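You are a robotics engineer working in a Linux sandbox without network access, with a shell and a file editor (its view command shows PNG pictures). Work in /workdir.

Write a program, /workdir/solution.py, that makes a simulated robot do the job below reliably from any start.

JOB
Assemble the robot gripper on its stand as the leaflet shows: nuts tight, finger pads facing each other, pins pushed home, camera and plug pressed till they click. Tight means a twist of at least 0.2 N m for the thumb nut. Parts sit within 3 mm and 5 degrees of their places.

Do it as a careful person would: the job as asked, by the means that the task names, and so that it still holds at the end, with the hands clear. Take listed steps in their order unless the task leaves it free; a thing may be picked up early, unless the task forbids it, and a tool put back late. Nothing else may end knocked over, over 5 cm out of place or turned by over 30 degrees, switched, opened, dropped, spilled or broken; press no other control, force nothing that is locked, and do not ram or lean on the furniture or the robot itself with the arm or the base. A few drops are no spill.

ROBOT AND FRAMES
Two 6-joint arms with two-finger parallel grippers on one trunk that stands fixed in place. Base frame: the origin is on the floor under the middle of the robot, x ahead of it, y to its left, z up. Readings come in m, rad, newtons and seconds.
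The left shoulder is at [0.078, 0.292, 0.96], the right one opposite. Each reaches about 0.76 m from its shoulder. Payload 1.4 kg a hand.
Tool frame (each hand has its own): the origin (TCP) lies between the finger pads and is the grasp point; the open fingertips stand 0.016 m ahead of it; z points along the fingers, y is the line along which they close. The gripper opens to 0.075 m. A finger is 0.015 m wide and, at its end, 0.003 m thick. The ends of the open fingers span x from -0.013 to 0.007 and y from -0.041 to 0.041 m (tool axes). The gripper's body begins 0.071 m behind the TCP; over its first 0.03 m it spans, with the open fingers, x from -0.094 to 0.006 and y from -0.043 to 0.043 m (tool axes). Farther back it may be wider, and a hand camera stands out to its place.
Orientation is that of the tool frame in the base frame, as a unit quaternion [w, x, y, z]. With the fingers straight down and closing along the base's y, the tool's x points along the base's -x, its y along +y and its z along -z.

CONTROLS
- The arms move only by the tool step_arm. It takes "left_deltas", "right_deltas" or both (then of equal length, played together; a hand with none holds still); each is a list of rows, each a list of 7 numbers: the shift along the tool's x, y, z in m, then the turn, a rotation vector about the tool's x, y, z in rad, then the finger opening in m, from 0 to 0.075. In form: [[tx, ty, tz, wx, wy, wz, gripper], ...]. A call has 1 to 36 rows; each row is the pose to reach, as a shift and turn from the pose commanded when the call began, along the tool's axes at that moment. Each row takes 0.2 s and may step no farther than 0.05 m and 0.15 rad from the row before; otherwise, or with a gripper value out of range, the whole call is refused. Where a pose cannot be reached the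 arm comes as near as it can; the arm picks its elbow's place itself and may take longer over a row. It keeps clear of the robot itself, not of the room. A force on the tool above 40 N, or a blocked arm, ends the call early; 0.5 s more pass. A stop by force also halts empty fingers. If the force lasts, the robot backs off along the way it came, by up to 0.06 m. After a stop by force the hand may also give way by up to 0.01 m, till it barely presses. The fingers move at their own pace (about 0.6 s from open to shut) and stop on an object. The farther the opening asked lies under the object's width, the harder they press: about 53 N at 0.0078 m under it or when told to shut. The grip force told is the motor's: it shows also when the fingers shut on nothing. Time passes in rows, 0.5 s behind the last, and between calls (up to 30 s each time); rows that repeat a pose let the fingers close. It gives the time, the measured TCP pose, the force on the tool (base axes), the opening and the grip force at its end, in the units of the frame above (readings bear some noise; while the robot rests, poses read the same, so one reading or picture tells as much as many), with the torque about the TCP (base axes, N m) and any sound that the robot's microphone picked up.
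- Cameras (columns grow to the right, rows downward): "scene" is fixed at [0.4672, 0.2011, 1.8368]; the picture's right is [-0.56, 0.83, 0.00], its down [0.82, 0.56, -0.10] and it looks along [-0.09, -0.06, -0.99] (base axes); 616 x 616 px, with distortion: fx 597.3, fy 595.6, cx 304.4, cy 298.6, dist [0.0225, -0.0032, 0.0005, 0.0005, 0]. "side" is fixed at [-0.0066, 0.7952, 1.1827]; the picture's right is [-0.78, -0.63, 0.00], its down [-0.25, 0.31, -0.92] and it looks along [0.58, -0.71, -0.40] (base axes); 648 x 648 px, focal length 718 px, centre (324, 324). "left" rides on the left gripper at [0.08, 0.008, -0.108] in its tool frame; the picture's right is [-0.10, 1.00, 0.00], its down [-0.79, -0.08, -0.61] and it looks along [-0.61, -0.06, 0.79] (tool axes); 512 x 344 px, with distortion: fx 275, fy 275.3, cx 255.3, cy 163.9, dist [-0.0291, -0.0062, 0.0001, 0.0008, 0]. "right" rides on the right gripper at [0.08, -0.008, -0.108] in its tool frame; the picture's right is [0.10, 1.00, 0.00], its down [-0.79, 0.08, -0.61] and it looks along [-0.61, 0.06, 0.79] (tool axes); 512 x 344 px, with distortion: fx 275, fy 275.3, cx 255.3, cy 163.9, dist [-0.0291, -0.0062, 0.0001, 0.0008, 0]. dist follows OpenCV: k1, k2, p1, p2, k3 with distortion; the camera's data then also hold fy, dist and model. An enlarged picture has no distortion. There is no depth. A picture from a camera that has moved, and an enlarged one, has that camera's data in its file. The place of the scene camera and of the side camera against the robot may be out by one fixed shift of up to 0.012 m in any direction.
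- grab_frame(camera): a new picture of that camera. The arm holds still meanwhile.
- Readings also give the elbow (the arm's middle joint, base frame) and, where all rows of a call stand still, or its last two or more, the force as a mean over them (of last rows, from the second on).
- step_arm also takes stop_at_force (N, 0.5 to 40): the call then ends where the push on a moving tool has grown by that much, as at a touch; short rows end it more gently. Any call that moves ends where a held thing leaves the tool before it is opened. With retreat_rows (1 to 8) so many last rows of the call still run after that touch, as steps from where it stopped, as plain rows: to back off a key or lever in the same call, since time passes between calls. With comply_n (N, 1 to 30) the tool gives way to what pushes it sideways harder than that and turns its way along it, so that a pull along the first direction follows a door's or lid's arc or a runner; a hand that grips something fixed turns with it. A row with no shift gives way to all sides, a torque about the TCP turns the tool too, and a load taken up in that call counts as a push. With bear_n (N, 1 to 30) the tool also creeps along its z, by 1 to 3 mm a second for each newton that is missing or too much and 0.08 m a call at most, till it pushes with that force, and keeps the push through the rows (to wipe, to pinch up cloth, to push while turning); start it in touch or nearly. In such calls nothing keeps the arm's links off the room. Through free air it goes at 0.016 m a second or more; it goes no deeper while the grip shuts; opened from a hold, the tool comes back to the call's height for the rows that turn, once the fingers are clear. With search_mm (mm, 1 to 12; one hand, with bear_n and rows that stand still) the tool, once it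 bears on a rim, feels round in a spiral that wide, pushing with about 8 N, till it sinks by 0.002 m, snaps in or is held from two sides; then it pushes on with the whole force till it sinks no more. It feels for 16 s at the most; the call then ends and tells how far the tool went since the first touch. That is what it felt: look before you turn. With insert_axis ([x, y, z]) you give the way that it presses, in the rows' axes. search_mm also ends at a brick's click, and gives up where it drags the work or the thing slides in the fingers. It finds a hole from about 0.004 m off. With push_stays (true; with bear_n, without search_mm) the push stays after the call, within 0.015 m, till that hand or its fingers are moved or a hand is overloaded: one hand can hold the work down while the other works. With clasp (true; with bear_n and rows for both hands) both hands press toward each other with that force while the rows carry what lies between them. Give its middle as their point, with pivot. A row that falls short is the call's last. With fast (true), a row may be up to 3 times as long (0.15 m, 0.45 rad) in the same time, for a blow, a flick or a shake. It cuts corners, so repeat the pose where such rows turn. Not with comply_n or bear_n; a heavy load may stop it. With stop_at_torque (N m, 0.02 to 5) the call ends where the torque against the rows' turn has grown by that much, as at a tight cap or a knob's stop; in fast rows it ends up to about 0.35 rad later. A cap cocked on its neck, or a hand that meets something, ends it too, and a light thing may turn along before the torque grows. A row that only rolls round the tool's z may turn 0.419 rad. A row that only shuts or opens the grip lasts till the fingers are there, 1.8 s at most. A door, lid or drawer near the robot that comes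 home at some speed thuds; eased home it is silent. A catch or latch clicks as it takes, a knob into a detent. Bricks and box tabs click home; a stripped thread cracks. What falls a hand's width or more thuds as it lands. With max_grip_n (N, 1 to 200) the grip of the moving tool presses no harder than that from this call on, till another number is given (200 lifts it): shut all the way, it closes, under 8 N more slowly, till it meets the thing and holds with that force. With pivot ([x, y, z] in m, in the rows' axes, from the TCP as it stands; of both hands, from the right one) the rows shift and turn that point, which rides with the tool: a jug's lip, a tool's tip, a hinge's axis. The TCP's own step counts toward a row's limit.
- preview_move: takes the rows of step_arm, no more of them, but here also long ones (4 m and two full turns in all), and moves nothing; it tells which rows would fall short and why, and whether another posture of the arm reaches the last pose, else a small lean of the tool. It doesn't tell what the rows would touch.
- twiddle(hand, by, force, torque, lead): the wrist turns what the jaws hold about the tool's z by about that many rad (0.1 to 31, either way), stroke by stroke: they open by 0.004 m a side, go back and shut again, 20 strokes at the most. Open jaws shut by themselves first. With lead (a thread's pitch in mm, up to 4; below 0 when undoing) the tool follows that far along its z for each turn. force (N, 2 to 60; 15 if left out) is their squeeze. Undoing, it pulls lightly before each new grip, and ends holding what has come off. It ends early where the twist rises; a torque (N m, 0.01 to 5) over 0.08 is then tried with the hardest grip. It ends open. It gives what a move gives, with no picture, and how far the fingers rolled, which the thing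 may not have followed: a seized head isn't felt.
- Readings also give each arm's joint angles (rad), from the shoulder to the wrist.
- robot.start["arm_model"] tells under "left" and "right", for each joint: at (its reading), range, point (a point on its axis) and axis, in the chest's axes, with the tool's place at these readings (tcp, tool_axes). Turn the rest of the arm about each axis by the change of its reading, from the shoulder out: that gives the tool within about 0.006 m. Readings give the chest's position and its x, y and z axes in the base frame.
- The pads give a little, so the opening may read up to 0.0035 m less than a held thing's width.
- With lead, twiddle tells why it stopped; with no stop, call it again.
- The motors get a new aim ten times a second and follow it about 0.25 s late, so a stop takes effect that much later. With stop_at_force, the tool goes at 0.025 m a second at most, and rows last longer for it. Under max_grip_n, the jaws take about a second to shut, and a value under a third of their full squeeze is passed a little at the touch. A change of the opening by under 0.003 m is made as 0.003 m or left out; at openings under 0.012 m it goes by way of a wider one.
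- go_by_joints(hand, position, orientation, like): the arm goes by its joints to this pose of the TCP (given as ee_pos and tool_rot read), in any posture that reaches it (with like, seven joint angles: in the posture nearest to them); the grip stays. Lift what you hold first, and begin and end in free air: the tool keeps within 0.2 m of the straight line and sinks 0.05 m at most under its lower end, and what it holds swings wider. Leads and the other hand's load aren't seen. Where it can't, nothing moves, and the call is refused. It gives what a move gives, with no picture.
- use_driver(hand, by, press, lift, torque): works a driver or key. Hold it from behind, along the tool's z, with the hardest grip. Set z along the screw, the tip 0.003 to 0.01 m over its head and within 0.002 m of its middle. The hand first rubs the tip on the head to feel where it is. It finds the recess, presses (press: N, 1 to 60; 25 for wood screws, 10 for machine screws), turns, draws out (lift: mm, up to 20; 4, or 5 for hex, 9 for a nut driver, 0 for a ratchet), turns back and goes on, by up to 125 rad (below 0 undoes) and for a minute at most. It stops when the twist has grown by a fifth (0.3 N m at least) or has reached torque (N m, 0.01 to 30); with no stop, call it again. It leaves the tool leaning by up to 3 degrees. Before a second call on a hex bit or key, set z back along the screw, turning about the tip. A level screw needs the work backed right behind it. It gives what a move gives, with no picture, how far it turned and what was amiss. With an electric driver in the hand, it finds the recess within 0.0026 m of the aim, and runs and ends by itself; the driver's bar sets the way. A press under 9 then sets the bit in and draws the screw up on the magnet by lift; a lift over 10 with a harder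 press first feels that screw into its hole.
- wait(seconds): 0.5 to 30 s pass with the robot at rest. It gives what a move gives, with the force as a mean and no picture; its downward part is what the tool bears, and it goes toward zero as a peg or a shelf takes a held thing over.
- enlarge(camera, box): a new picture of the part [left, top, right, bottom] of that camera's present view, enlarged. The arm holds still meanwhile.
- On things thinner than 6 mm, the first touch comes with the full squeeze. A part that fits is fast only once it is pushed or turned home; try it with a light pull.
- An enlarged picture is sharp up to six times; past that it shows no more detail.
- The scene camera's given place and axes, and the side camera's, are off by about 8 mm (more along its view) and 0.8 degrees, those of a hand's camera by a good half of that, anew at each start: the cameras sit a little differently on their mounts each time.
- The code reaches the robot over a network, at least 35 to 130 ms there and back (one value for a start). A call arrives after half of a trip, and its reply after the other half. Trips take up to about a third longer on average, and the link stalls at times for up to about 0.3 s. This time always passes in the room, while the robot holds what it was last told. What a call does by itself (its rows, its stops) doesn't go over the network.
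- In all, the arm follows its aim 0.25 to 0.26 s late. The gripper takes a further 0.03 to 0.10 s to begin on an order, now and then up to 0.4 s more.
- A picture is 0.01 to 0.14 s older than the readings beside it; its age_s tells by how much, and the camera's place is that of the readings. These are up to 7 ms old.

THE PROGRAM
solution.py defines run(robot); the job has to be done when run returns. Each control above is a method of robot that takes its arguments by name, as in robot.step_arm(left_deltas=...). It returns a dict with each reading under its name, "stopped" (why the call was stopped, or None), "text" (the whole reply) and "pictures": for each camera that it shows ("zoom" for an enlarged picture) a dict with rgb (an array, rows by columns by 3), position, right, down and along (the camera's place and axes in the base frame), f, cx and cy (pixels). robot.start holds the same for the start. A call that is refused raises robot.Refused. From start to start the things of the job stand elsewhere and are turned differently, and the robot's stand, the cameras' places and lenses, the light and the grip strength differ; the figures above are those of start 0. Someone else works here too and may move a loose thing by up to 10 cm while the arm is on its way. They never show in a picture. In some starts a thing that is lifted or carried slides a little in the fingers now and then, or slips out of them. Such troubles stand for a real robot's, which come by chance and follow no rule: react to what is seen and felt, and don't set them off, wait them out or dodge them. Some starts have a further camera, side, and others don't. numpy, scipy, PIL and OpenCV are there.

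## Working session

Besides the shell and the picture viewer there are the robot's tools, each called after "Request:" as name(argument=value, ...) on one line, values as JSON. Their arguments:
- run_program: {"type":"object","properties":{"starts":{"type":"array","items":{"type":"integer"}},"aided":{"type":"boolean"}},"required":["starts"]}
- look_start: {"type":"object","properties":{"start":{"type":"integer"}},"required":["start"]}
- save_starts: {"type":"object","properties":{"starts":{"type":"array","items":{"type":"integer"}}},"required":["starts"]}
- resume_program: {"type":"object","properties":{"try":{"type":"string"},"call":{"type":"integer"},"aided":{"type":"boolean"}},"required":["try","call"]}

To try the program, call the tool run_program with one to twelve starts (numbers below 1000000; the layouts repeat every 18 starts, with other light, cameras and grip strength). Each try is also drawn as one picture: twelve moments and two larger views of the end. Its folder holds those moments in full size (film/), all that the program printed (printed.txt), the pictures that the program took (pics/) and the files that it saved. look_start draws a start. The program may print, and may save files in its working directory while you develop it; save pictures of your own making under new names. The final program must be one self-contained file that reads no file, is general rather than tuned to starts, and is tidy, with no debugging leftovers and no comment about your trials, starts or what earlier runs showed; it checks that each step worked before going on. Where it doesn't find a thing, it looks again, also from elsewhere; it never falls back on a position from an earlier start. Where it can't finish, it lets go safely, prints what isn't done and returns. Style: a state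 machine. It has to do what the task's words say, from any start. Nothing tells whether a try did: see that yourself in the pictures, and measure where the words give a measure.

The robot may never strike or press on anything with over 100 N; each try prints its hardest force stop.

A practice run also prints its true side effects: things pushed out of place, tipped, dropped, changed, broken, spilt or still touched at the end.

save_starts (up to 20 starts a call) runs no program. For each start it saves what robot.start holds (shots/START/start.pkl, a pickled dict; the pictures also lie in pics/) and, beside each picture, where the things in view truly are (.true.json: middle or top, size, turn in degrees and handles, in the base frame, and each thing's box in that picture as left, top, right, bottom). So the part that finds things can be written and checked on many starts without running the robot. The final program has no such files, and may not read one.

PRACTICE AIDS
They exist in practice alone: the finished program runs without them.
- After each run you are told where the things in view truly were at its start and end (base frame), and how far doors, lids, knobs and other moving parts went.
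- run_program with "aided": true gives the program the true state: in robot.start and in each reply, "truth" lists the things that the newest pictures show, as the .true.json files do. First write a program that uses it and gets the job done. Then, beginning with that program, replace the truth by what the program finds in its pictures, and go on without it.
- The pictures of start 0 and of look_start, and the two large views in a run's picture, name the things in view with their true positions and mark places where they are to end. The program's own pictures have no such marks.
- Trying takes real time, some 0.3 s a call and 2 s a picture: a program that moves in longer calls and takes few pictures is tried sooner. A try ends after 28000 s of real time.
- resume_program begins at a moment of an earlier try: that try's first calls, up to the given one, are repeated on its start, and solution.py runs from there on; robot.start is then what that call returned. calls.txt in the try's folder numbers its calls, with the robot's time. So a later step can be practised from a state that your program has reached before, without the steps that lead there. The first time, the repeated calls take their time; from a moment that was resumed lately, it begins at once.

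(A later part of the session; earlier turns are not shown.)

```bash
cd /workdir; sed -n 300,448p src/m_job.py
```

```text
    # ---- deciding

    def move_aside(self):
        """A plan to move a part that the growing assembly would hit or shut in, if there is one."""
        todo = [step for step in self.steps if not step.done]
        for k, step in enumerate(todo[1:], 1):
            ghosts = [Ghost(before.kind, before.goal()) for before in todo[:k]]
            for thing in self.loose(step.kind):
                X = apply(thing.T, thing.shape.cloud)
                gap = min(ghost.shape.distance(apply(inv(ghost.T), X)).min() for ghost in ghosts)
                if gap < 0.08 and thing.trust > SURE and np.linalg.norm(thing.middle - thing.settled) > 0.01:
                    later = Plan(self.world, thing, step, (), ghosts).total if gap > 0.01 else np.inf
                    if later > 8 and (plan := Plan(self.world, thing, step, self.banned, ghosts, True)).total < later - 1:
                        return plan
                    thing.settled = thing.middle
        return None

    def make_way(self, things):
        """A plan to move a part that lies next to one of those that can't be taken, if there is one."""
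        plans = [Plan(self.world, other, step, self.banned, aside=True) for step in self.steps if not step.done
                 for other in self.loose(step.kind) if other.trust > SURE and other not in things
                 and min(np.linalg.norm(other.middle - thing.middle) for thing in things) < 0.07 + other.kind.radius]
        return min((plan for plan in plans if plan.total < np.inf), key=lambda plan: plan.total, default=None)

    def choose(self):
        """Decide on the next part to move, and how."""
        todo = [step for step in self.steps if not step.done]
        if not todo:
            return self.finish
        if todo[0].kind in (FINGER, PIN) and any(thing.kind is FINGER and thing.trust < 0 for thing in self.fitted()):
            return self.check_fingers
        self.check_bench()
        if any(self.lacking(step.kind) and step.kind not in self.sought for step in todo):
            return self.find
        things = [thing for thing in self.loose(todo[0].kind) if thing.trust > 0]
        todo[0].tries += 1
        if todo[0].tries > TRIES:
            return self.finish
        if not things:
            todo[0].tries += 5
            self.sought.discard(todo[0].kind)
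            return self.look_in_seat
        self.plan = min((Plan(self.world, thing, step, self.banned) for thing in things
                         for step in todo if step.kind is thing.kind), key=lambda plan: plan.total)
        if self.plan.total == np.inf:
            self.plan = self.make_way(things)
        elif self.plan.final:
            self.plan = self.move_aside() or self.plan
        if self.plan is None:
            if hand := self.view(things[0].middle, 0.25, todo[0].tries % 3 - 1.0):
                self.look_round(hand)
                self.world.examine(self.world.eyes[hand], things[0])
            return self.choose
        log('PLAN', self.plan.thing.kind.name, self.plan.hand.name, f'{self.plan.total:.1f}', self.plan.final, 'take', (self.plan.thing.T @ self.plan.skew @ self.plan.grasp)[:3, 2], 'leave', (self.plan.end @ self.plan.grasp)[:3, 2], self.plan.end[:3, 3])
        return self.take

    # ---- handling a part

    def take(self):
        """Go to the part, make sure that it still lies as planned, grip it and lift it."""
        world, plan, hand, thing = self.world, self.plan, self.plan.hand, self.plan.thing
        eye, expected = world.eyes[hand], thing.T

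        def behind(back):
            return thing.T @ plan.skew @ plan.grasp @ pose(-EZ * back)

        opening = self.widest(thing, plan.width, behind(0), plan.back)
        self.travel(hand, hand.readings_for(behind(self.farthest(hand, behind(0), plan.back, 0.05, opening))), opening)
        world.take_bearings(eye)
        world.watch_jaws(hand)
        self.look(hand, *self.neighbours(thing))
        merit = world.examine(eye, thing)
        if merit < SEEN:
            return self.lose(thing)
        thing.align(expected)
        if apart(expected, thing.T) > 7 * MM:
            return self.choose
        hand.go(behind(plan.back - 5 * MM))
        if not self.servo(hand, lambda: behind(plan.back - 5 * MM), [thing], 2.5 * MM, least=0.2):
            return self.back_off
        self.taken_from = thing.T @ plan.skew
        if not self.grasp(hand, thing, plan.grasp, plan.width, plan.skew):
            return self.back_off
        out = plan.places[0].out
        hand.go(shifted(out * [1, 1, 0.11], hand.tool.T), shifted(out, hand.tool.T), step=0.008)
        return self.carry

    def back_off(self):
        """Leave a part alone that could not be gripped, and avoid that grasp from now on."""
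        plan, hand, thing = self.plan, self.plan.hand, self.plan.thing
        self.banned.append((hand, thing.T @ plan.skew @ plan.grasp))
        back = self.farthest(hand, hand.tool.T, 0.02, 0.05, hand.asked)
        hand.go(hand.tool.T @ pose(-EZ * back), step=0.01)
        thing.loosen(at_rest(thing.kind, thing.T, 2, 3))
        merit = self.world.examine(self.world.eyes[hand], thing)
        return self.lose(thing) if merit < SEEN else self.choose

    def carry(self):
        """See how the part sits in the jaws, and plan anew if that is not as planned."""
        plan, hand, thing = self.plan, self.plan.hand, self.plan.thing
        self.world.examine(self.world.eyes[hand], thing)
        if apart(inv(thing.local), plan.grasp) > 5 * MM:
            plan = Plan(self.world, thing, plan.step, self.banned, plan.ghosts, plan.aside)
            if plan.total == np.inf:
                return self.put_back
            self.plan = plan
        return self.bring if plan.final else self.set_down

    def put_back(self):
        """Set the part down on a free place, or else where it was taken, and avoid this grasp from now on."""
        plan = self.plan
        self.banned.append((plan.hand, self.taken_from @ plan.grasp))
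        self.plan = Plan(self.world, plan.thing, plan.step, self.banned, aside=True)
        if self.plan.total == np.inf:
            self.plan, plan.end = plan, self.taken_from
        return self.set_down

    def set_down(self):
        """Set the part down on the bench, and see how it has come to rest."""
        plan, hand, thing = self.plan, self.plan.hand, self.plan.thing

        def over(height):
            return shifted(EZ * height, plan.end) @ inv(thing.local)

        self.travel(hand, hand.readings_for(over(0.03)))
        self.recheck(hand)
        self.look(hand, *self.neighbours(thing))
        with contextlib.suppress(HeldBack):
            self.servo(hand, lambda: over(4 * MM), [thing], 1.5 * MM, 0.02)
            hand.go(over(0), step=0.002, push=hand.pushing(-2 * EZ, thing.middle))
        log('down', off(plan.end, thing.T))
        T = shifted((thing.middle - apply(plan.end, thing.kind.middle)) * [1, 1, 0], plan.end)
        self.let_go(hand, plan.back)
        self.world.lay(thing, T)
        merit = self.world.examine(self.world.eyes[hand], thing)
        return self.lose(thing) if merit < SEEN else self.choose

    # ---- fitting a part

    def tool_for(self, out, aside=pose()):
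        """The tool's pose that holds the part so far out of its seat."""
        return self.plan.step.goal(out) @ aside @ inv(self.plan.thing.local)

    def push(self, force):
        """The wrench that pushes the part into its seat with a force."""
        return self.plan.hand.pushing(-force * self.plan.step.goal()[:3, 2], self.plan.thing.T[:3, 3])

    def offset(self):
```

```bash
cd /workdir; cat src/h_hand.py src/b_kin.py
```

```text
# ---------------------------------------------------------------- the hands

OPEN = 0.075
TIP = 14.4
JAW_LEVELS = np.array([(TIP, -4.0, 2.8), (-0.8, -16.6, 5.3), (-13.9, -25, 7.5), (-30.6, -35.6, 14.5),
                       (-45, -90, 20.5), (-70, -94, 25)])
PLAY = spread(0.45, 0.09)
FRICTION = np.array([2.2, 7, 3, 3, 3.5, 2.8]) * 1e-3
STIFFNESS = np.array([80, 80, 80, 10, 10, 10.0])
ASTRAY = np.array([0.025, 0.025, 0.025, 0.06, 0.06, 0.12])
WRIST = 2.4


def jaw_corners(z):
    """The corners (mm) of a shut jaw's section at the tool's z."""
    far, thick = (np.interp(-z, -JAW_LEVELS[:, 0], JAW_LEVELS[:, k]) for k in (1, 2))
    return np.array([(far, 0, z), (6.6, 0, z), (6.6, thick, z), (far, thick, z)])


def round_about(corners, step):
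    """Points every `step` or so along a closed outline."""
    return np.vstack([np.linspace(a, b, int(np.linalg.norm(b - a) / step) + 1, endpoint=False)
                      for a, b in zip(corners, np.roll(corners, -1, 0))])


def block(x, y, z):
    return np.array([(a, b, c) for a in x for b in y for c in z], float)


class Gripper:
    """The gripper in its tool frame: as balls to keep clear with, as solids that hide things, and as an outline."""

    def __init__(self):
        levels = [(TIP, 3.5), (10, 4), (6, 4), (1, 5), (-4, 5), (-9, 5), (-14, 5), (-20, 6), (-26, 6), (-32, 7),
                  (-38, 8), (-45, 9), (-54, 11), (-63, 11)]
        self.jaw = np.vstack([round_about(jaw_corners(z), step) for z, step in levels]) * MM
        plate = np.vstack([round_about(block((-90, 3), (-44, 44), [z])[[0, 1, 3, 2]], 13) for z in (-74, -94)])
        floor = block(np.linspace(-77, -10, 6), np.linspace(-31, 31, 6), [-74])
        more = [(-44, 0, z, 32) for z in (-115, -140, -166)] + [(x, 0, -116, 12) for x in (5, 25, 45, 65)]
        more += [(90, 0, -120, 24), (-1, 56, -80, 12), (-1, -56, -80, 12)]
        self.body = np.vstack([np.c_[plate, np.full(len(plate), 5)], np.c_[floor, np.full(len(floor), 5)], more]) * MM

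    def jaws(self, opening):
        jaw = self.jaw + EY * opening / 2
        return np.vstack([jaw, jaw * [1, -1, 1]])

    def balls(self, opening):
        return np.vstack([np.pad(self.jaws(opening), ((0, 0), (0, 1))), self.body])

    @staticmethod
    @functools.lru_cache(64)
    def solids(opening):
        pieces = [block((-94, 8), (-65, 65), (-64, -100)), block((-76, -12), (-32, 32), (-100, -200)),
                  block((0, 105), (-20, 20), (-125, -140))]
        for levels in ((TIP, -0.8, -13.9), (-13.9, -30.6), (-30.6, -45, -70)):
            corners = np.vstack([jaw_corners(z) for z in levels]) + EY * opening / 2 / MM
            pieces += [corners, corners * [1, -1, 1]]
        return [(N, far + MM, middle, radius + 2 * MM) for N, far, middle, radius in (hull(p * MM) for p in pieces)]

    @staticmethod
    @functools.lru_cache(8)
    def outline(opening):
        shape = Shape()
        for side in (np.array([1, 1, 1]), np.array([1, -1, 1])):
            inner = (np.array([(-35.6, 0, -30.6), (-16.6, 0, -0.8), (-4.2, 0, 13.2), (6.2, 0, 13.2)])
                     + EY * opening / 2 / MM) * side
            outer = (np.array([(6.5, 2.8, 13.6), (6.8, 7.5, -13.9), (7.1, 22.4, -50)]) + EY * opening / 2 / MM) * side
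            for a, b in zip(inner, inner[1:]):
                shape.line(a, b, EX - EZ, -EY * side + EZ - EX)
            for a, b in zip(outer, outer[1:]):
                shape.line(a, b, EX - EZ, EY * side)
        return shape


GRIPPER = Gripper()


class Mishap(Exception):
    """A move did not go as it should."""


class HeldBack(Mishap):
    """The hand has come up against something."""


class Hand:
    """One arm. It is told where its tool should truly be, and makes up for the errors that the belief knows of."""

    def __init__(self, robot, name, belief):
        model = robot.start["arm_model"][name]
        self.robot, self.name = robot, name
        self.side = 1 if name == "left" else -1
        self.kinematics = Kinematics(model, np.array(robot.start["chest position"]))
        A = adjoint(pose(self.kinematics.foot))
        self.base = Frame(belief, None, pose(), A @ spread([15, 15, 10], 1.2) @ A.T)
        self.joints = Joints(belief, self.base, self.kinematics)
        self.play = Frame(belief, self.joints, pose(), PLAY)
        self.tool = Frame(belief, self.play, pose(), spread([0.7, 0.7, 2], 0.2))
        self.told = pose(robot.start[name + "_ee_pos"], np.array(model["tool_axes"]).T)
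        self.mount = inv(self.told) @ Picture(robot.start["pictures"][name]).told
        self.camera = Frame(belief, self.tool, self.mount, spread([2.6, 2.8, 5.4], 0.35))
        self.joints.read(self.kinematics.solve(self.told)[0])
        self.reply, self.asked, self.held, self.moves, self.clicks = robot.start, OPEN, None, 0, 0
        self.aim, self.sag, self.lag = self.q, np.zeros(6), np.zeros(6)

    @property
    def q(self):
        return self.joints.q

    @property
    def opening(self):
        return self.reply[self.name + "_opening"]

    @property
    def force(self):
        return np.array(self.reply.get(self.name + "_mean force", self.reply[self.name + "_wrist_force"]))

    def read(self, told):
        """Take a new reading of the tool's pose."""
        way = np.linalg.norm(difference(self.told, told) * [1, 1, 1, 0.2, 0.2, 0.2])
        self.play.fade(math.exp(-way / 0.08), PLAY)
        self.told = told
        self.joints.read(self.kinematics.solve(told)[0])

    def take(self, reply):
        """Take in the robot's reply to a move: the readings, and the clicks that were heard."""
        w, *xyz = reply[self.name + "_tool_rot"]
        self.reply = reply
        self.moves += 1
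        heard = " ".join(line for line in reply["text"].splitlines() if line.startswith("heard"))
        self.clicks += heard.count("snap") + heard.count("click") - heard.count("pop")
        self.read(pose(reply[self.name + "_ee_pos"], Rotation.from_quat([*xyz, w]).as_matrix()))
        return reply

    def reach(self, T):
        """For many tool poses: roughly the joint readings there, and the room left within the arm's limits."""
        return self.kinematics.solve(inv(self.base.T) @ T, self.joints.errors[:6])

    def readings_for(self, T):
        """The joint readings at which the tool truly is at T."""
        true = q = self.kinematics.solve(inv(self.base.T) @ T @ inv(self.play.local @ self.tool.local))[0]
        for _ in range(3):
            q = true - self.joints.terms(q, self.joints.lag_at(q)) @ self.joints.errors
        return q

    def balls(self, q, opening, load=None, at=None):
        """For many joint readings: the middles and the radii of balls that cover the forearm, the hand and a load."""
        _, elbow, pitch, wrist, T = self.kinematics.frames(q + self.joints.errors[:6])
        T = T if at is None else inv(self.base.T) @ at
        local = GRIPPER.balls(opening)
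        if load is not None:
            local = np.vstack([local, np.c_[load, np.zeros(len(load))]])
        motor = np.cross(wrist - pitch, np.cross(EZ, (pitch - self.kinematics.foot) * [1, 1, 0]))
        motor /= np.linalg.norm(motor, axis=-1, keepdims=True)
        arm = [elbow + (pitch - elbow) * s for s in np.linspace(0, 1, 6)] + [wrist + motor * s for s in (-0.065, 0.04)]
        middles = np.concatenate([local[:, :3] @ T[:, :3, :3].transpose(0, 2, 1) + T[:, None, :3, 3], np.stack(arm, 1)], 1)
        return apply(self.base.T, middles), np.concatenate([local[:, 3], [0.057] * 6, [0.046] * 2])

    def solids(self):
        """What the arm hides, in the room's frame."""
        middles, radii = self.balls(self.q[None], self.opening)
        cube = block(*[(-1, 1)] * 3)
        pieces = [np.vstack([middles[0, k] + 0.73 * radii[k] * cube for k in ends]) for ends in ((-8, -3), (-3, -2, -1))]
        return [hull(piece) for piece in pieces] + moved(GRIPPER.solids(self.opening), self.tool.T)

    def send(self, aims, openings, **options):
        """Give the motors a row of aims (joint angles), with more between them where a step is too long."""
        rows, last = [], self.aim
        for aim, opening in zip(aims, np.broadcast_to(openings, len(aims))):
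            d = difference(*self.kinematics.frames(np.array([last, aim]))[-1])
            count = int(max(np.linalg.norm(d[:3]) / 0.046, np.linalg.norm(d[3:]) / 0.14)) + 1
            rows += [(q, float(np.clip(opening, 0, OPEN))) for q in np.linspace(last, aim, count + 1)[1:]]
            last = aim
        for k in range(0, len(rows), 36):
            part, openings = zip(*rows[k:k + 36])
            deltas = inv(self.kinematics.frames(self.aim)[-1]) @ self.kinematics.frames(np.array(part))[-1]
            deltas = [[*map(float, D[:3, 3]), *map(float, rotvec(D)), o] for D, o in zip(deltas, openings)]
            reply = self.robot.step_arm(**{self.name + "_deltas": deltas}, **options)
            short = "out of reach" in reply["text"]
            for aim in [] if reply["stopped"] or short else part[:-1]:
                self.joints.pass_by(aim - self.sag - self.lag)
            self.aim, self.asked = part[-1], openings[-1]
            if self.take(reply)["stopped"] or short:
                self.anchor()
                if not reply["stopped"]:
                    raise Mishap("the arm could not follow")
                break
        if self.held and self.asked == 0 and self.opening < 3 * MM:
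            raise Mishap(f"the {self.held.kind.name} has left the hand")
        return reply

    def anchor(self):
        """After a stop, or once the empty hand is far off it, the motors' aim is not known: set it to where the arm is."""
        self.aim = self.q
        position, like = self.told[:3, 3].tolist(), list(self.reply[self.name + "_joint angles"])
        with contextlib.suppress(self.robot.Refused):
            self.take(self.robot.go_by_joints(hand=self.name, position=position, orientation=quat(self.told), like=like))

    def pushing(self, force, point):
        """The wrench in the tool's frame for a force at a point of the room."""
        force, point = force @ self.tool.T[:3, :3], apply(inv(self.tool.T), point)
        return np.concatenate([force, np.cross(point, force)])

    def lever(self, q, T):
        """The lever that a push along the z of a pose has on the wrist, which bears no more than WRIST (N m)."""
        pitch = apply(inv(T) @ self.base.T, self.kinematics.frames(q + self.joints.errors[:6])[2])
        return np.linalg.norm(pitch[..., :2], axis=-1)

    def give(self, wrench):
        """How far the aim must lie beyond the joints for the tool to exert a force and torque (tool frame)."""
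        return self.kinematics.jacobian(self.q).T @ wrench / STIFFNESS

    def follow(self, postures, openings=None, push=None, **options):
        """Go through joint readings that lie a row apart, aiming off by the sag and the friction.

        In touch with something, `push` is the wrench to exert, or one for each row. Else the sag is learnt anew.
        """
        aims, begin, last = [], self.q, self.q
        self.lag = (self.aim - self.q - self.sag).clip(-FRICTION, FRICTION)
        for q, wrench in zip(postures, np.broadcast_to(0 if push is None else push, (len(postures), 6))):
            self.lag, last = (self.lag + 4 * (q - last)).clip(-FRICTION, FRICTION), q
            beyond = self.sag + self.lag + (self.give(wrench) if wrench.any() else 0)
            aims.append(np.clip(q + beyond, *self.kinematics.range.T))
        reply = self.send(aims, self.asked if openings is None else openings, **options)
        if reply["stopped"] and not options and not np.any(push):
            raise Mishap(reply["stopped"])
        if push is None and not reply["stopped"]:
            share = 0.4 + 0.6 * ramp(np.abs(postures[-1] - begin).max(), 0.03, 0.2)
            self.sag = (self.sag + share * (postures[-1] - self.q)).clip(-0.06, 0.06)
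            if not self.held and np.linalg.norm(difference(self.told, self.kinematics.frames(self.aim)[-1]) / ASTRAY) > 1:
                self.sag = self.sag.clip(-0.01, 0.01)
                self.anchor()
        return reply

    def spaced(self, corners, step=0.04):
        """Postures a row apart along straight lines in the joints' space."""
        out = []
        for a, b in zip(corners, corners[1:]):
            T = self.kinematics.frames(np.linspace(a, b, 9))[-1]
            size = np.array([difference(A, B) for A, B in zip(T, T[1:])]).reshape(8, 2, 3)
            count = int(8 * (np.linalg.norm(size, axis=2) / [step, 3.3 * step]).max()) + 1
            out.append(np.linspace(a, b, count + 1)[1:])
        return np.vstack(out)

    def line(self, *goals, step=0.02):
        """Postures that take the tool along straight lines through some poses."""
        poses = []
        for A, B in zip((self.tool.T,) + goals, goals):
            d = difference(A, B)
            count = int(max(np.linalg.norm(d[:3]) / step, np.linalg.norm(d[3:]) / 0.12)) + 1
            poses += [between(A, B, (k + 1) / count) for k in range(count)]
        return np.array([self.readings_for(T) for T in poses])

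    def go(self, *goals, step=0.02, **options):
        """Move the tool along straight lines through some poses."""
        return self.follow(self.line(*goals, step=step), **options)

    def grip(self, opening, **options):
        """Move the jaws while the arm stays where it is."""
        return self.follow(np.array([self.q] * 3), opening, **options)


def folded(swing):
    """Joint angles with the hand drawn in, high over the bench; the swing counts toward the other arm."""
    return np.array([swing, -0.48, 2.0, 1.46, math.pi / 2, 0.7])


# ---------------------------------------------------------------- kinematics

class Kinematics:
    """Closed-form kinematics of one arm, with its sizes taken from the robot's arm model."""

    JOINTS = [0, 1, 3, 4, 5, 6]
    INWARD = 1.25

    def __init__(self, model, chest):
        P = np.array(model["point"]) + chest
        A = np.array(model["axis"])
        at = np.array(model["at"])
        tool = np.array(model["tool_axes"]).T
        self.range = np.array(model["range"])[self.JOINTS]
        self.range[0, 1] = min(self.range[0, 1], self.INWARD)
        self.foot = P[0]
        self.side = float(np.sign(A[0][2]))
        self.shoulder = (np.hypot(*(P[1] - P[0])[:2]), P[1][2])
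        self.upper = np.linalg.norm(P[3] - P[1])
        self.fore = np.linalg.norm(P[4] - P[3])
        out = np.array([math.cos(self.side * at[0]), math.sin(self.side * at[0]), 0])
        self.crook = at[1] + at[3] - math.atan2((P[4] - P[3]) @ out, (P[4] - P[3])[2])
        self.range[2, 0] = self.crook + 0.15
        wrist = P[5] + A[5] * ((P[6] - P[5]) @ A[5])
        self.link = np.linalg.norm(wrist - P[4])
        self.reach = tool.T @ (np.array(model["tcp"]) + chest - wrist)

    def frames(self, q):
        """Shoulder, elbow, wrist pitch point, wrist centre and tool pose for joint angles."""
        q0, q1, q2, q3, q4, q5 = np.moveaxis(np.asarray(q, float)[..., None], -2, 0)
        c, s = np.cos(self.side * q0), np.sin(self.side * q0)
        out, across = EX * c + EY * s, EY * c - EX * s

        def way(a):
            return out * np.sin(a) + EZ * np.cos(a)

        shoulder = np.array([*self.foot[:2], self.shoulder[1]]) + out * self.shoulder[0]
        elbow = shoulder + self.upper * way(q1)
        pitch = elbow + self.fore * way(q1 + q2 - self.crook)
        link, x = way(q1 + q2 + q3), way(q1 + q2 + q3 + math.pi / 2)
        wrist = pitch + self.link * link
        z = link * np.sin(q4) + self.side * across * np.cos(q4)
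        y = across * np.sin(q4) - self.side * link * np.cos(q4)
        c, s = np.cos(self.side * q5), np.sin(self.side * q5)
        T = np.zeros(z.shape[:-1] + (4, 4))
        T[..., :3, :3] = np.stack([c * x + s * y, c * y - s * x, z], -1)
        T[..., :3, 3], T[..., 3, 3] = wrist + T[..., :3, :3] @ self.reach, 1
        return shoulder, elbow, pitch, wrist, T

    def jacobian(self, q):
        """How the tool moves in its own frame with each joint."""
        T, *others = self.frames(q + 1e-5 * np.eye(7, 6, -1))[-1]
        return np.array([difference(T, other) for other in others]).T * 1e5

    def solve(self, T, offsets=0.0):
        """Joint angles for tool poses, and how far inside its limits the arm stays (rad; below 0: out of reach).

        A nearly straight elbow or wrist counts as a limit too, since the arm then neither moves nor feels well.
        """
        R = T[..., :3, :3]
        wrist = T[..., :3, 3] - R @ self.reach - [*self.foot[:2], self.shoulder[1]]
        az = np.arctan2(wrist[..., 1], wrist[..., 0])
        c, s = np.cos(az), np.sin(az)
        total = np.arctan2(R[..., 0, 2] * c + R[..., 1, 2] * s, R[..., 2, 2]) % (2 * math.pi)
        q4 = np.arccos(np.clip(self.side * (R[..., 1, 2] * c - R[..., 0, 2] * s), -1, 1))
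        r = np.hypot(wrist[..., 0], wrist[..., 1]) - self.shoulder[0] - self.link * np.sin(total)
        h = wrist[..., 2] - self.link * np.cos(total)
        k = (r * r + h * h - self.upper ** 2 - self.fore ** 2) / (2 * self.upper * self.fore)
        bend = np.arccos(np.clip(k, -1, 1))
        q1 = np.arctan2(r, h) - np.arctan2(self.fore * np.sin(bend), self.upper + self.fore * np.cos(bend))
        q2 = bend + self.crook
        x = np.stack([c * np.cos(total), s * np.cos(total), -np.sin(total)], -1)
        q5 = self.side * np.arctan2(-(x * R[..., 1]).sum(-1), (x * R[..., 0]).sum(-1))
        q = np.stack([self.side * az, q1, q2, total - q1 - q2, q4, q5], -1) - offsets
        room = np.minimum(q - self.range[:, 0], self.range[:, 1] - q).min(-1)
        elbow = np.where(k < 1, np.minimum(bend, q[..., 2] - self.crook), 1 - k)
        return q, np.minimum(room, (np.minimum(elbow, math.pi / 2 - np.abs(q[..., 4] - math.pi / 2)) - 0.25) / 2)
```

```bash
cd /workdir; cat src/k_plan.py src/l_steps.py
```

```text
# ---------------------------------------------------------------- planning

GAP = 3.5 * MM


def shifted(way, T):
    return pose(way) @ T


def crowding(clearances, wanted):
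    """What it costs to come as near as that to hard things and to piles."""
    hard, piles = clearances[:2]
    return (2 * ramp(hard, wanted, 0) ** 2 + 30 * ramp(hard, 1.5 * MM, -2 * MM) ** 2 + np.where(hard < -2 * MM, 1e3, 0)
            + 2 * ramp(piles, wanted, 0) ** 2 + 12 * ramp(piles, 0, -0.01))


def strain(room):
    """What it costs to come as near as that to the arm's limits."""
    return np.where(room > 0.04, 1.2 * ramp(room, 0.25, 0.04) ** 2 + 4 * ramp(room, 0.1, 0.04) ** 2, 1e3)


def route(world, hand, goal, opening=0.0):
    """The corners of a clear way through the joints' space to some joint readings."""
    load = hand.held and apply(hand.held.local, hand.held.shape.cloud[::2])

    def leg(a, b):
        if (key := (a.tobytes(), b.tobytes())) not in legs:
            postures = hand.spaced([a, b], 0.015)
            hard, piles, top = world.clearance(*hand.balls(postures, max(opening, hand.opening), load), hand.held)
            costs = 1 + 6 * crowding((np.minimum(hard, top), piles), 0.03)
            if hand.held:
                costs += 3 * ~world.room.on_bench(hand.kinematics.frames(postures)[-1][:, :3, 3], 0.04)
            legs[key] = 0.015 * costs.sum()
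        return legs[key]

    def ways_out(q):
        fold = np.array([q[0], *folded(0)[1:5], q[5]])
        lifted, room = hand.kinematics.solve(np.array([pose(EZ * h) for h in (0.04, 0.1)]) @ hand.kinematics.frames(q)[-1])
        ways = [[]] + [[q + s * (fold - q)] for s in (0.25, 0.5, 1)]
        return ways + [[lifted[0]] + way for way in ways[:3]] * bool(room[0] > 0.02) + [[lifted[1]]] * bool(room[1] > 0.02)

    legs, best = {}, (np.inf, None)
    paths = [[hand.q, *out, *back[::-1], goal] for out in ways_out(hand.q) for back in ways_out(goal)]
    tips = [hand.kinematics.frames(np.array(path))[-1][:, :3, 3] for path in paths]
    lengths = [np.linalg.norm(np.diff(tip, axis=0), axis=1).sum() for tip in tips]
    for k in np.argsort(lengths):
        cost = 0.0
        for a, b in zip(paths[k], paths[k][1:]):
            cost += leg(a, b) if max(cost, lengths[k]) < best[0] else np.inf
        best = min(best, (cost, paths[k]), key=lambda entry: entry[0])
    log('route', len(best[1]), f'{best[0]:.1f}')
    return best[1]


def view_posture(world, hand, target, distance, azimuth=None):
    """Joint readings from which the hand's camera has a point in view (along an azimuth, if given), and a cost."""
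    aim = rot(EY * -20 * DEG) @ EZ
    R = np.array([hand_down(yaw * DEG) @ rot(EY * tilt * DEG)
                  for yaw in range(-180, 180, 15) for tilt in range(-30, 25, 10)])
    scales = np.repeat([1, 1.2, 1.45, 1.75], len(R))
    T = np.tile(np.eye(4), (len(scales), 1, 1))
    T[:, :3, :3] = np.tile(R, (4, 1, 1))
    sight = T[:, :3, :3] @ aim
    T[:, :3, 3] = target - sight * distance * scales[:, None] - T[:, :3, :3] @ hand.mount[:3, 3]
    q, room = hand.reach(T)
    cost = strain(room - 0.06) + 3 * (scales - 1) + 2 * (sight[:, 2] + 0.8) ** 2 + 0.1 * np.abs(q - hand.q).sum(1)
    if azimuth is not None:
        cost += 3 * np.linalg.norm(sight[:, :2] - 0.6 * rot(EZ * azimuth)[:2, 0], axis=1)
    order = np.argsort(cost)[:80]
    hard, piles, top = world.clearance(*hand.balls(q[order], OPEN))
    cost = cost[order] + 3 * crowding((np.minimum(hard - 0.02, top - 0.05), piles), 0.04)
    return q[order[cost.argmin()]], cost.min()


def way_out(world, thing):
    """How to lift a part: straight up, or first along the bench if something stands over it."""
    X = apply(thing.T, thing.shape.cloud[::3])
    ways = np.array([rot(EZ * k * 30 * DEG) @ EX * far * MM for far in (0, 8, 16, 24, 32) for k in range(12 if far else 1)])
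    paths = [[X + way * s + EZ * h * MM for s, h in ((0.5, 4), (1, 4), (1, 15), (1, 25), (1, 35))] for way in ways]
    hard = world.clearance(np.reshape(paths, (len(ways), -1, 3)), 0.0, thing)[0]
    return ways[np.argmin(np.linalg.norm(ways, axis=1) / 0.01 + 20 * ramp(hard, 3 * MM, -6 * MM))] + EZ * 0.035


def span(shape, T):
    """The opening that takes in what lies between the jaws of a shape with the pose T in the tool's frame."""
    x, y, z = apply(T, shape.cloud).T / MM
    within = (z < TIP + 1) & (x < 9) & (x > np.interp(-z, -JAW_LEVELS[:, 0], JAW_LEVELS[:, 1]) - 3)
    return 2 * np.abs(y[within]).max(initial=0) * MM


class Grasps:
    """Ways to hold a part: the tool's pose in its frame, the width, the way to draw back, a cost."""

    def __init__(self, kind, rows):
        self.pose, self.width, self.cost = (np.array(column) for column in zip(*rows))
        clouds = [apply(inv(G), kind.shape.cloud) for G in self.pose]
        nearest = np.array([X[np.abs(X[:, 0]) < 0.03, 2].min(initial=0.01) for X in clouds])
        self.back = ((TIP + 14) * MM - nearest).clip(0, 0.06)
        self.balls = np.array([apply(G, GRIPPER.balls(w + 2 * GAP)[:, :3]) for G, w, _ in rows], np.float32)
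        self.radii = GRIPPER.balls(OPEN)[:, 3]


@functools.lru_cache(None)
def ways_to_hold(kind):
    rows = []
    for axis, width, middle, dislike in kind.grips:
        snug, wide = GRIPPER.balls((width + 2) * MM), GRIPPER.jaws((width + 14) * MM)
        for y in (axis, -axis):
            for turn in np.arange(36) * 10 * DEG:
                z = rot(y * turn) @ (EX if axis[2] else -EZ)
                grip = pose(np.array(middle) * MM, np.stack([np.cross(y, z), y, z], 1))
                for depth in (3.5, 5, 7, 10, 13):
                    G = grip @ pose((EZ * (depth - TIP) - EX) * MM)
                    if (kind.shape.distance(apply(G, snug[:, :3])) - 1.5 * snug[:, 3]).min() > 0.3 * MM:
                        cramped = ramp(kind.shape.distance(apply(G, wide)).min(), 6.5 * MM, 0)
                        rows.append((G, width * MM, dislike + 1.2 * ramp(depth, 11, 3) ** 2 + 8 * cramped ** 2))
    return rows


class Place:
    """Where a part may be taken or left: poses that come to the same, the way out, what to do there, costs."""

    def __init__(self, poses, out, turns=(), push=0.0, cost=0.0):
        self.poses, self.out, self.turns, self.push = poses, out, turns, push
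        self.costs = np.broadcast_to(cost, len(poses))

    def tool_poses(self, T, G, back):
        """The tool at the place, on the way out with the part, drawn back without it, and turned."""
        at, drawn = T @ G, np.array(G)
        drawn[..., :3, 3] -= G[..., :3, 2] * np.asarray(back)[..., None]
        return np.stack([at, shifted(self.out, at), T @ drawn] + [T @ turned(EZ * a) @ G for a in self.turns], -3)


class Plan:
    """The cheapest way to bring a part to a place: which hand takes it how, and where it goes next.

    Where no grasp suits both ends, the part is set down once or twice on the way and taken anew. `ghosts` will
    be there by the time the part goes in; with `aside` it is set down first, out of their way.
    """

    def __init__(self, world, thing, step, banned=(), ghosts=(), aside=False):
        self.world, self.thing, self.step, self.banned, self.ghosts, self.aside = world, thing, step, banned, ghosts, aside
        self.places, self.entries, self.cost, self.checked = [], [], np.zeros(0), np.zeros(0, bool)
        holder = next((hand for hand in world.hands if hand.held is thing), None)
        present = [(inv(thing.local), holder.opening + MM, 0)] if holder else []
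        self.grasps = Grasps(thing.kind, ways_to_hold(thing.kind) + present)
        if holder:
            self.places.append(None)
            self.entries.append((0, world.hands.index(holder), len(self.grasps.pose) - 1, thing.T))
            self.cost, self.checked = np.zeros(1), np.ones(1, bool)
        elif thing.parent:
            self._add([step.place()])
        else:
            round_from_above = thing.kind.spin == 0 and abs(thing.T[2, 2]) > 0.9
            skews = np.array([0] if round_from_above else [0, 8, -8, 16, -16, 28, -28, 40, -40])
            T = thing.T @ turned(EZ * math.atan2(-thing.T[2, 0], thing.T[2, 1]) * (thing.kind.spin == 0))
            poses = [turned(EZ * skew * DEG, thing.middle) @ T @ twin for skew in skews for twin in thing.kind.twins()]
            self._add([Place(poses, way_out(world, thing), cost=np.repeat(skews, len(poses) // len(skews)) ** 2 / 80)])
        self._add([step.place()])
        self.total, chain = self._search()
        for places in self._rests() if self.total > 7 and (holder or not thing.parent) else ():
            self._add(places)
            self.total, chain = self._search()
            if self.total < 25:
                break
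        if chain:
            (_, hand, grasp, start), (place, _, _, self.end) = self.entries[chain[0]], self.entries[chain[1]]
            self.hand, self.final, self.skew = world.hands[hand], place == 1, inv(thing.T) @ start
            self.grasp, self.width, self.back = self.grasps.pose[grasp], self.grasps.width[grasp], self.grasps.back[grasp]

    def _add(self, places):
        grasps, costs = self.grasps, [self.cost]
        for place in places:
            for T, extra in zip(place.poses, place.costs):
                down = -grasps.pose[:, :3, 2] @ T[2, :3]
                ids = np.flatnonzero((down > -0.1) & (np.abs(grasps.pose[:, :3, 1] @ T[2, :3]) < 0.75))
                floor = min(BENCH - T[2, 3], (self.thing.shape.cloud @ T[2, :3]).min())
                top = (grasps.balls[ids] @ T[2, :3].astype(np.float32) - grasps.radii).min(1) - floor
                ids, top = ids[top > 0.4 * MM], top[top > 0.4 * MM]
                if not len(ids):
                    continue
                poses = place.tool_poses(T, grasps.pose[ids], grasps.back[ids])
                base = (extra + grasps.cost[ids] / 2 + 0.6 * ramp(top, 3 * MM, 0) ** 2
                        + (8 if place.turns else 0.8) * (1 - down[ids]) + 6 * (grasps.pose[ids, :3, 1] @ T[2, :3]) ** 2)
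                for k, hand in enumerate(self.world.hands):
                    q, room = hand.reach(poses)
                    cost = base + strain(room.min(1)) * (8 if place.turns else 3 if place.push else 1)
                    if place.push:
                        cost += 4 * ramp(place.push * hand.lever(q[:, 0], T), 0.5 * WRIST, 2.5 * WRIST)
                    for other, tool in self.banned:
                        alike = np.abs(poses[:, 0, :3] - tool[:3]) < [0.3, 0.3, 0.3, 0.03]
                        cost += 3 * (other is hand) * alike.all((1, 2))
                    self.entries += [(len(self.places), k, g, T) for g in ids[cost < 100]]
                    costs.append(cost[cost < 100])
            self.places.append(place)
        self.cost = np.concatenate(costs)
        self.checked = np.concatenate([self.checked, np.zeros(len(self.cost) - len(self.checked), bool)])

    def _rests(self):
        """Free places on the bench to set the part down in, in batches that lie ever more within both hands' reach."""
        world, kind, room = self.world, self.thing.kind, self.world.room
        cells = room.cells[::5, ::5]
        spots = apply(room.T, cells).reshape(-1, 3)
        free = np.minimum(*world.clearance(spots[:, None] + EZ * [[0.01], [0.04]], 0.0, self.thing, 0.08)[:2])
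        beside = np.abs(cells.reshape(-1, 3)[:, :2] - [0, -0.025]) - [0.09, 0.075]
        free = np.minimum(free, np.linalg.norm(beside.clip(0), axis=1) + 0.01) - ~room.on_bench(spots, 0.008)
        near, far = np.sort([np.linalg.norm((spots - hand.kinematics.foot)[:, :2], axis=1) for hand in world.hands], 0)
        options = []
        for up in kind.set_downs:
            upright = abs(up[2]) == 1
            for k in range(1 if upright and not kind.spin else 12 // (kind.spin if upright else 1)):
                yaw = heading(room.T[:3, 0]) + k * 30 * DEG
                X = apply(kind.resting(up, yaw, (0, 0)), kind.shape.cloud) @ room.T[:3, :2]
                footprint = np.zeros((21, 21), np.uint8)
                footprint[tuple(np.round(X.T / (5 * room.CELL) + 10).astype(int))] = 1
                fit = cv2.erode(free.reshape(cells.shape[:2]), footprint).ravel()
                options.append((up, yaw, fit.clip(None, 0.05) - 0.3 * (np.abs(near - 0.35) - 0.07).clip(0) - (fit < 0.005)))
        for weight in (0.1, 0.4, 1.0):
            places = []
            for up, yaw, worth in options:
                left = worth - weight * (far - 0.45).clip(0)
                for _ in range(7):
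                    if worth[best := left.argmax()] > -0.5:
                        T, way = kind.resting(up, yaw, spots[best]), np.linalg.norm(spots - spots[best], axis=1)
                        places.append(Place([T @ twin for twin in kind.twins()], EZ * 0.035, cost=2.0))
                        left[way < 0.06] = worth[way < 0.015] = -1
            yield places

    def _search(self):
        """Find the cheapest chain of entries, checking for room only those that promise to be part of it."""
        if not self.entries:
            return np.inf, None
        place, hand, grasp = np.array([entry[:3] for entry in self.entries]).T
        hold = hand * len(self.grasps.pose) + grasp
        for _ in range(400):
            resting, rounds = np.where(np.arange(len(self.places)) == 0, 0, np.inf), []
            for k in range(3 if len(self.places) > 2 else 1):
                taken, held = resting[place] + self.cost, np.full(2 * len(self.grasps.pose), np.inf)
                np.minimum.at(held, hold, taken)
                left, resting = held[hold] + self.cost, np.full(len(self.places), np.inf)
                np.minimum.at(resting, place, left)
                resting[:2 if self.aside and k == 0 else 1] = np.inf
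                rounds.append((resting[1], taken, left))
            last = int(np.argmin([entry[0] for entry in rounds]))
            if rounds[last][0] > 60:
                break
            chain, at = [], 1
            for _, taken, left in rounds[last::-1]:
                leave = np.where(place == at, left, np.inf).argmin()
                take = np.where(hold == hold[leave], taken, np.inf).argmin()
                chain, at = [take, leave] + chain, place[take]
            if self.checked[chain].all():
                return rounds[last][0], chain
            for k, entry in enumerate(chain):
                if not self.checked[entry]:
                    rivals = np.flatnonzero((place == place[entry]) & ~self.checked)
                    rivals = rivals[np.argsort(rounds[k // 2][2][rivals] if k % 2 else self.cost[rivals])[:8]]
                    self._check(np.union1d(rivals, entry))
        return np.inf, None

    def _unseen(self, hand, T, tool):
        """The share of the part at T that other things hide from the hand's camera."""
        solids = [solid for thing in (*self.world.things, *self.ghosts) if thing is not self.thing
                  and np.linalg.norm(thing.middle - T[:3, 3]) < 0.15 for solid in moved(thing.shape.solids, thing.T)]
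        return hidden(apply(T, self.thing.shape.cloud[::3]), (tool @ hand.mount)[:3, 3], solids).mean()

    def _at_seat(self, hand, T, tool, width):
        """What it costs if the camera sees the part poorly as it goes in, or if the jaws would pinch another too."""
        out, camera = pose(self.places[1].out * 0.8), (tool @ hand.mount)[:3, 3]
        end_on, from_below = unit(apply(inv(T), camera) - self.thing.kind.middle)[2], camera[2] < T[2, 3]
        jaws = apply(tool, GRIPPER.jaws(width - MM))
        pinched = self.world.clearance(jaws[None], 0.0, self.thing, ghosts=self.ghosts)[0][0] < 0
        return 8 * self._unseen(hand, out @ T, out @ tool) + 2 * ramp(end_on, 0.96, 0.995) + 2 * from_below + 1e3 * pinched

    def _check(self, ids):
        balls, shape = [], self.thing.shape
        for k in ids:
            place, hand, grasp, T = self.entries[k]
            hand, opening = self.world.hands[hand], self.grasps.width[grasp] + 2 * GAP
            poses = self.places[place].tool_poses(T, self.grasps.pose[grasp], self.grasps.back[grasp])
            poses = np.concatenate([poses, [between(poses[0], other, 0.4) for other in poses[1:]]])
            if place == 0:
                opening += max(span(shape, inv(poses[0]) @ self.thing.T) - span(shape, inv(poses[0]) @ T), 0)
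                self.cost[k] += 1e3 * (opening > OPEN) + 3 * self._unseen(hand, T, poses[2])
            balls.append(hand.balls(hand.reach(poses)[0], opening, at=poses))
            if place == 1:
                self.cost[k] += self._at_seat(hand, T, poses[0], self.grasps.width[grasp])
            if place > 1:
                spot = apply(T, self.thing.shape.cloud)
                self.cost[k] += crowding(self.world.clearance(spot[None], 6 * MM, self.thing), 0.01)[0]
                self.cost[k] += 1e3 * (not self.world.room.on_bench(spot, 0.005).all())
        ghosts = () if self.aside and place == 0 else self.ghosts
        clear = self.world.clearance(np.concatenate([X for X, _ in balls]), balls[0][1], self.thing, ghosts=ghosts)
        turning = place == 1 and len(self.step.turns) > 0
        self.cost[ids] += crowding([d.reshape(len(ids), -1).min(1) for d in clear], 0.009) * (1 + 2 * turning)
        self.checked[ids] = True


# ---------------------------------------------------------------- the leaflet

THREAD, PITCH, TIGHT = 6.2 * MM, 1 * MM, 0.3


class Step:
    """One part of the leaflet: its seat on a host (mm), how deep it goes in along its own z, and how hard (N).

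    It is home when it is seen to stand out by less than `slack` (mm). `turns` are the ends of a stroke that screws
    it on; `clicks` counts the joints that have clicked once it is in.
    """

    def __init__(self, kind, host, at, depth, push, R=None, slack=1.5, turns=(), clicks=0):
        self.kind, self.host, self.seat = kind, host, pose(np.array(at) * MM, R)
        self.depth, self.lead, self.push, self.slack = depth * MM, min(depth / 3, 5) * MM, push, slack * MM
        self.turns, self.clicks = turns, clicks
        self.thing, self.out, self.tight, self.home, self.tries = None, self.depth, False, False, 0

    @property
    def done(self):
        return self.thing is not None and self.thing.fitted

    def goal(self, out=0.0):
        return (self.host.thing.T if self.host.done else self.host.goal()) @ self.seat @ pose(EZ * out)

    def place(self):
        poses = [self.goal() @ twin for twin in self.kind.twins()]
        return Place(poses, poses[0][:3, 2] * (self.depth + 8 * MM), self.turns, self.push)


def leaflet():
    stand = Step(STAND, None, (0, 0, 0), 0, 0)
    spacer = Step(SPACER, stand, (0, 0, 41.8), 42, 8, slack=3)
    bracket = Step(BRACKET, stand, (0, 0, 53.8), 30, 8, slack=3)
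    body = Step(BODY, stand, (0, 0, 63.8), 20, 8, slack=3)
    nuts = [Step(NUT, stand, (x, 0, 71.5), 12, 4, turns=(-0.45, 0.45)) for x in (-57, 57)]
    fingers = [Step(FINGER, body, (x, 0, 46.2), 20, 8, rot(EZ * math.pi * (x > 0))) for x in (-17, 17)]
    pins = [Step(PIN, body, (x, 15, 57.1), 30, 11, FRONT, slack=1.8) for x in (-17, 17)]
    camera = Step(CAMERA, bracket, (0, -56, 10), 9, 28, clicks=1)
    plug = Step(PLUG, camera, (15, 0, 18), 9.2, 24, clicks=2)
    return [stand, spacer, bracket, body, *nuts, *fingers, *pins, camera, plug]
```

```bash
cd /workdir; cat runs/041_start98/printed.txt | head -30; ls runs/041_start98; grep -n -i "stop\|block" runs/041_start98/calls.txt | head -20; sed -n 1,3p runs/041_start98/calls.txt | cut -c1-400; cat tools/mv.py; cat tools/w.py
```

```text
The spacer plate is in its seat.
The camera bracket is in its seat.
Mishap in enter: something holds the hand back
Mishap in enter: something holds the hand back
Mishap in enter: something holds the hand back
Mishap in enter: something holds the hand back
Mishap in enter: something holds the hand back
Mishap in enter: something holds the hand back
Mishap in enter: something holds the hand back
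Mishap in enter: something holds the hand back
The gripper body is in its seat.
The thumb nut is in its seat.
The thumb nut is in its seat.
The padded finger is in its seat.
Mishap in take: stopped in row 1 (left hand): the force on the tool passed its limit at 40 N (the readings are from after the stop); the commanded pose is now the measured one
Not done: the padded finger is not fitted.
Not done: the lock pin is not fitted.
Not done: the lock pin is not fitted.
Not done: the wrist camera is not fitted.
Not done: the link plug is not fitted.
calls.txt
film
film.png
pics
printed.txt
solution.py
1 3.7 s step_arm
2 7.1 s step_arm
3 7.2 s grab_frame
import sys,pickle,numpy as np
np.set_printoptions(precision=3,suppress=True,linewidth=200)
r,s=sys.argv[1].split('_');a,b=map(int,sys.argv[2:4])
f=open(f'/workdir/runs/{int(r):03d}_start{s}/moves.pkl','rb')
while True:
    try: m=pickle.load(f)
    except EOFError: break
    if a<=m['call']<=b: print(m['call'],m['hand'][0],'q',m['q'],'aim-q',((m['aims'][-1]-m['q'])*1e3).round().astype(int),'sag',(m['sag']*1e3).round().astype(int))
import sys; sys.path.insert(0,'/workdir/tools')
def log(*a): pass
exec(open('/workdir/tools/dev.py').read())
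src=open('/workdir/src/z_dev.py').read();exec(src[src.index('def upgrade'):src.index('def run(')])
def ck(run,calls):
    r,s=run.split('_');return upgrade(load(glob.glob(f'/workdir/runs/{int(r):03d}_start{s}/ck_{calls}_*')[0]),None)
def chain_of(p):
    tot,chain=p._search();print('total',round(tot,1))
    for k in chain or []: print(why(p,k), 'at',p.entries[k][3][:3,3],'up',p.entries[k][3][2,:3].round(1))
def best(p,pl,n=5,skew0=False):
    ids=np.array([k for k,e in enumerate(p.entries) if e[0]==pl and (not skew0 or apart(e[3],p.thing.T)<1e-4 or any(apart(e[3],p.thing.T@t)<1e-4 for t in p.thing.kind.twins()))],int)
    un=ids[~p.checked[ids]]
    for k in range(0,len(un),50): p._check(un[k:k+50])
    print(' place',pl,len(ids))
    for k in ids[np.argsort(p.cost[ids])[:n]]: print(why(p,k))
def last(run,k=-2):
    r,s=run.split('_')
    fs=sorted(glob.glob(f'/workdir/runs/{int(r):03d}_start{s}/ck_*'),key=lambda f:int(f.split('ck_')[1].split('_')[0]))
    job=upgrade(load(fs[k]),None);w=job.world
    [w.room.explain(t.shape,t.T) for t in w.things if t.trust>SURE]
    return job,w
def moves(run):
    r,s=run.split('_');f=open(f'/workdir/runs/{int(r):03d}_start{s}/moves.pkl','rb');L={}
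    while True:
        try: m=pickle.load(f);L[m['call']]=m
        except EOFError: return L
def after(run,call):
    r,s=run.split('_');ns=sorted(int(f.split('ck_')[1].split('_')[0]) for f in glob.glob(f'/workdir/runs/{int(r):03d}_start{s}/ck_*'))
    return ck(run,min(n for n in ns if n>=call))
def near(run,call,job=None):
    job=job or after(run,call);w=job.world;m=moves(run)[call];h=w.hands[m['hand']=='right'];h.joints.read(m['q'])
    X,r=h.balls(m['q'][None],m['o'],at=h.tool.T[None]);X=X[0]
    print(run,call,'q',m['q'],'aim-q',((m['aims'][-1]-m['q'])*1e3).round());print(h.tool.T[:3])
    print([(t.kind.name,round(float((d:=t.shape.distance(apply(inv(t.T),X))-r).min())*1e3,1),int(d.argmin())) for t in w.things if (t.shape.distance(apply(inv(t.T),X))-r).min()<0.03],'top',round((X[:,2]-r).min()-BENCH,4),(X[:,2]-r).argmin(),[round(float((d-r).min()),3) for d in w.room.distances(X)],round((to_trunk(X)-r).min(),3))
    return job
```

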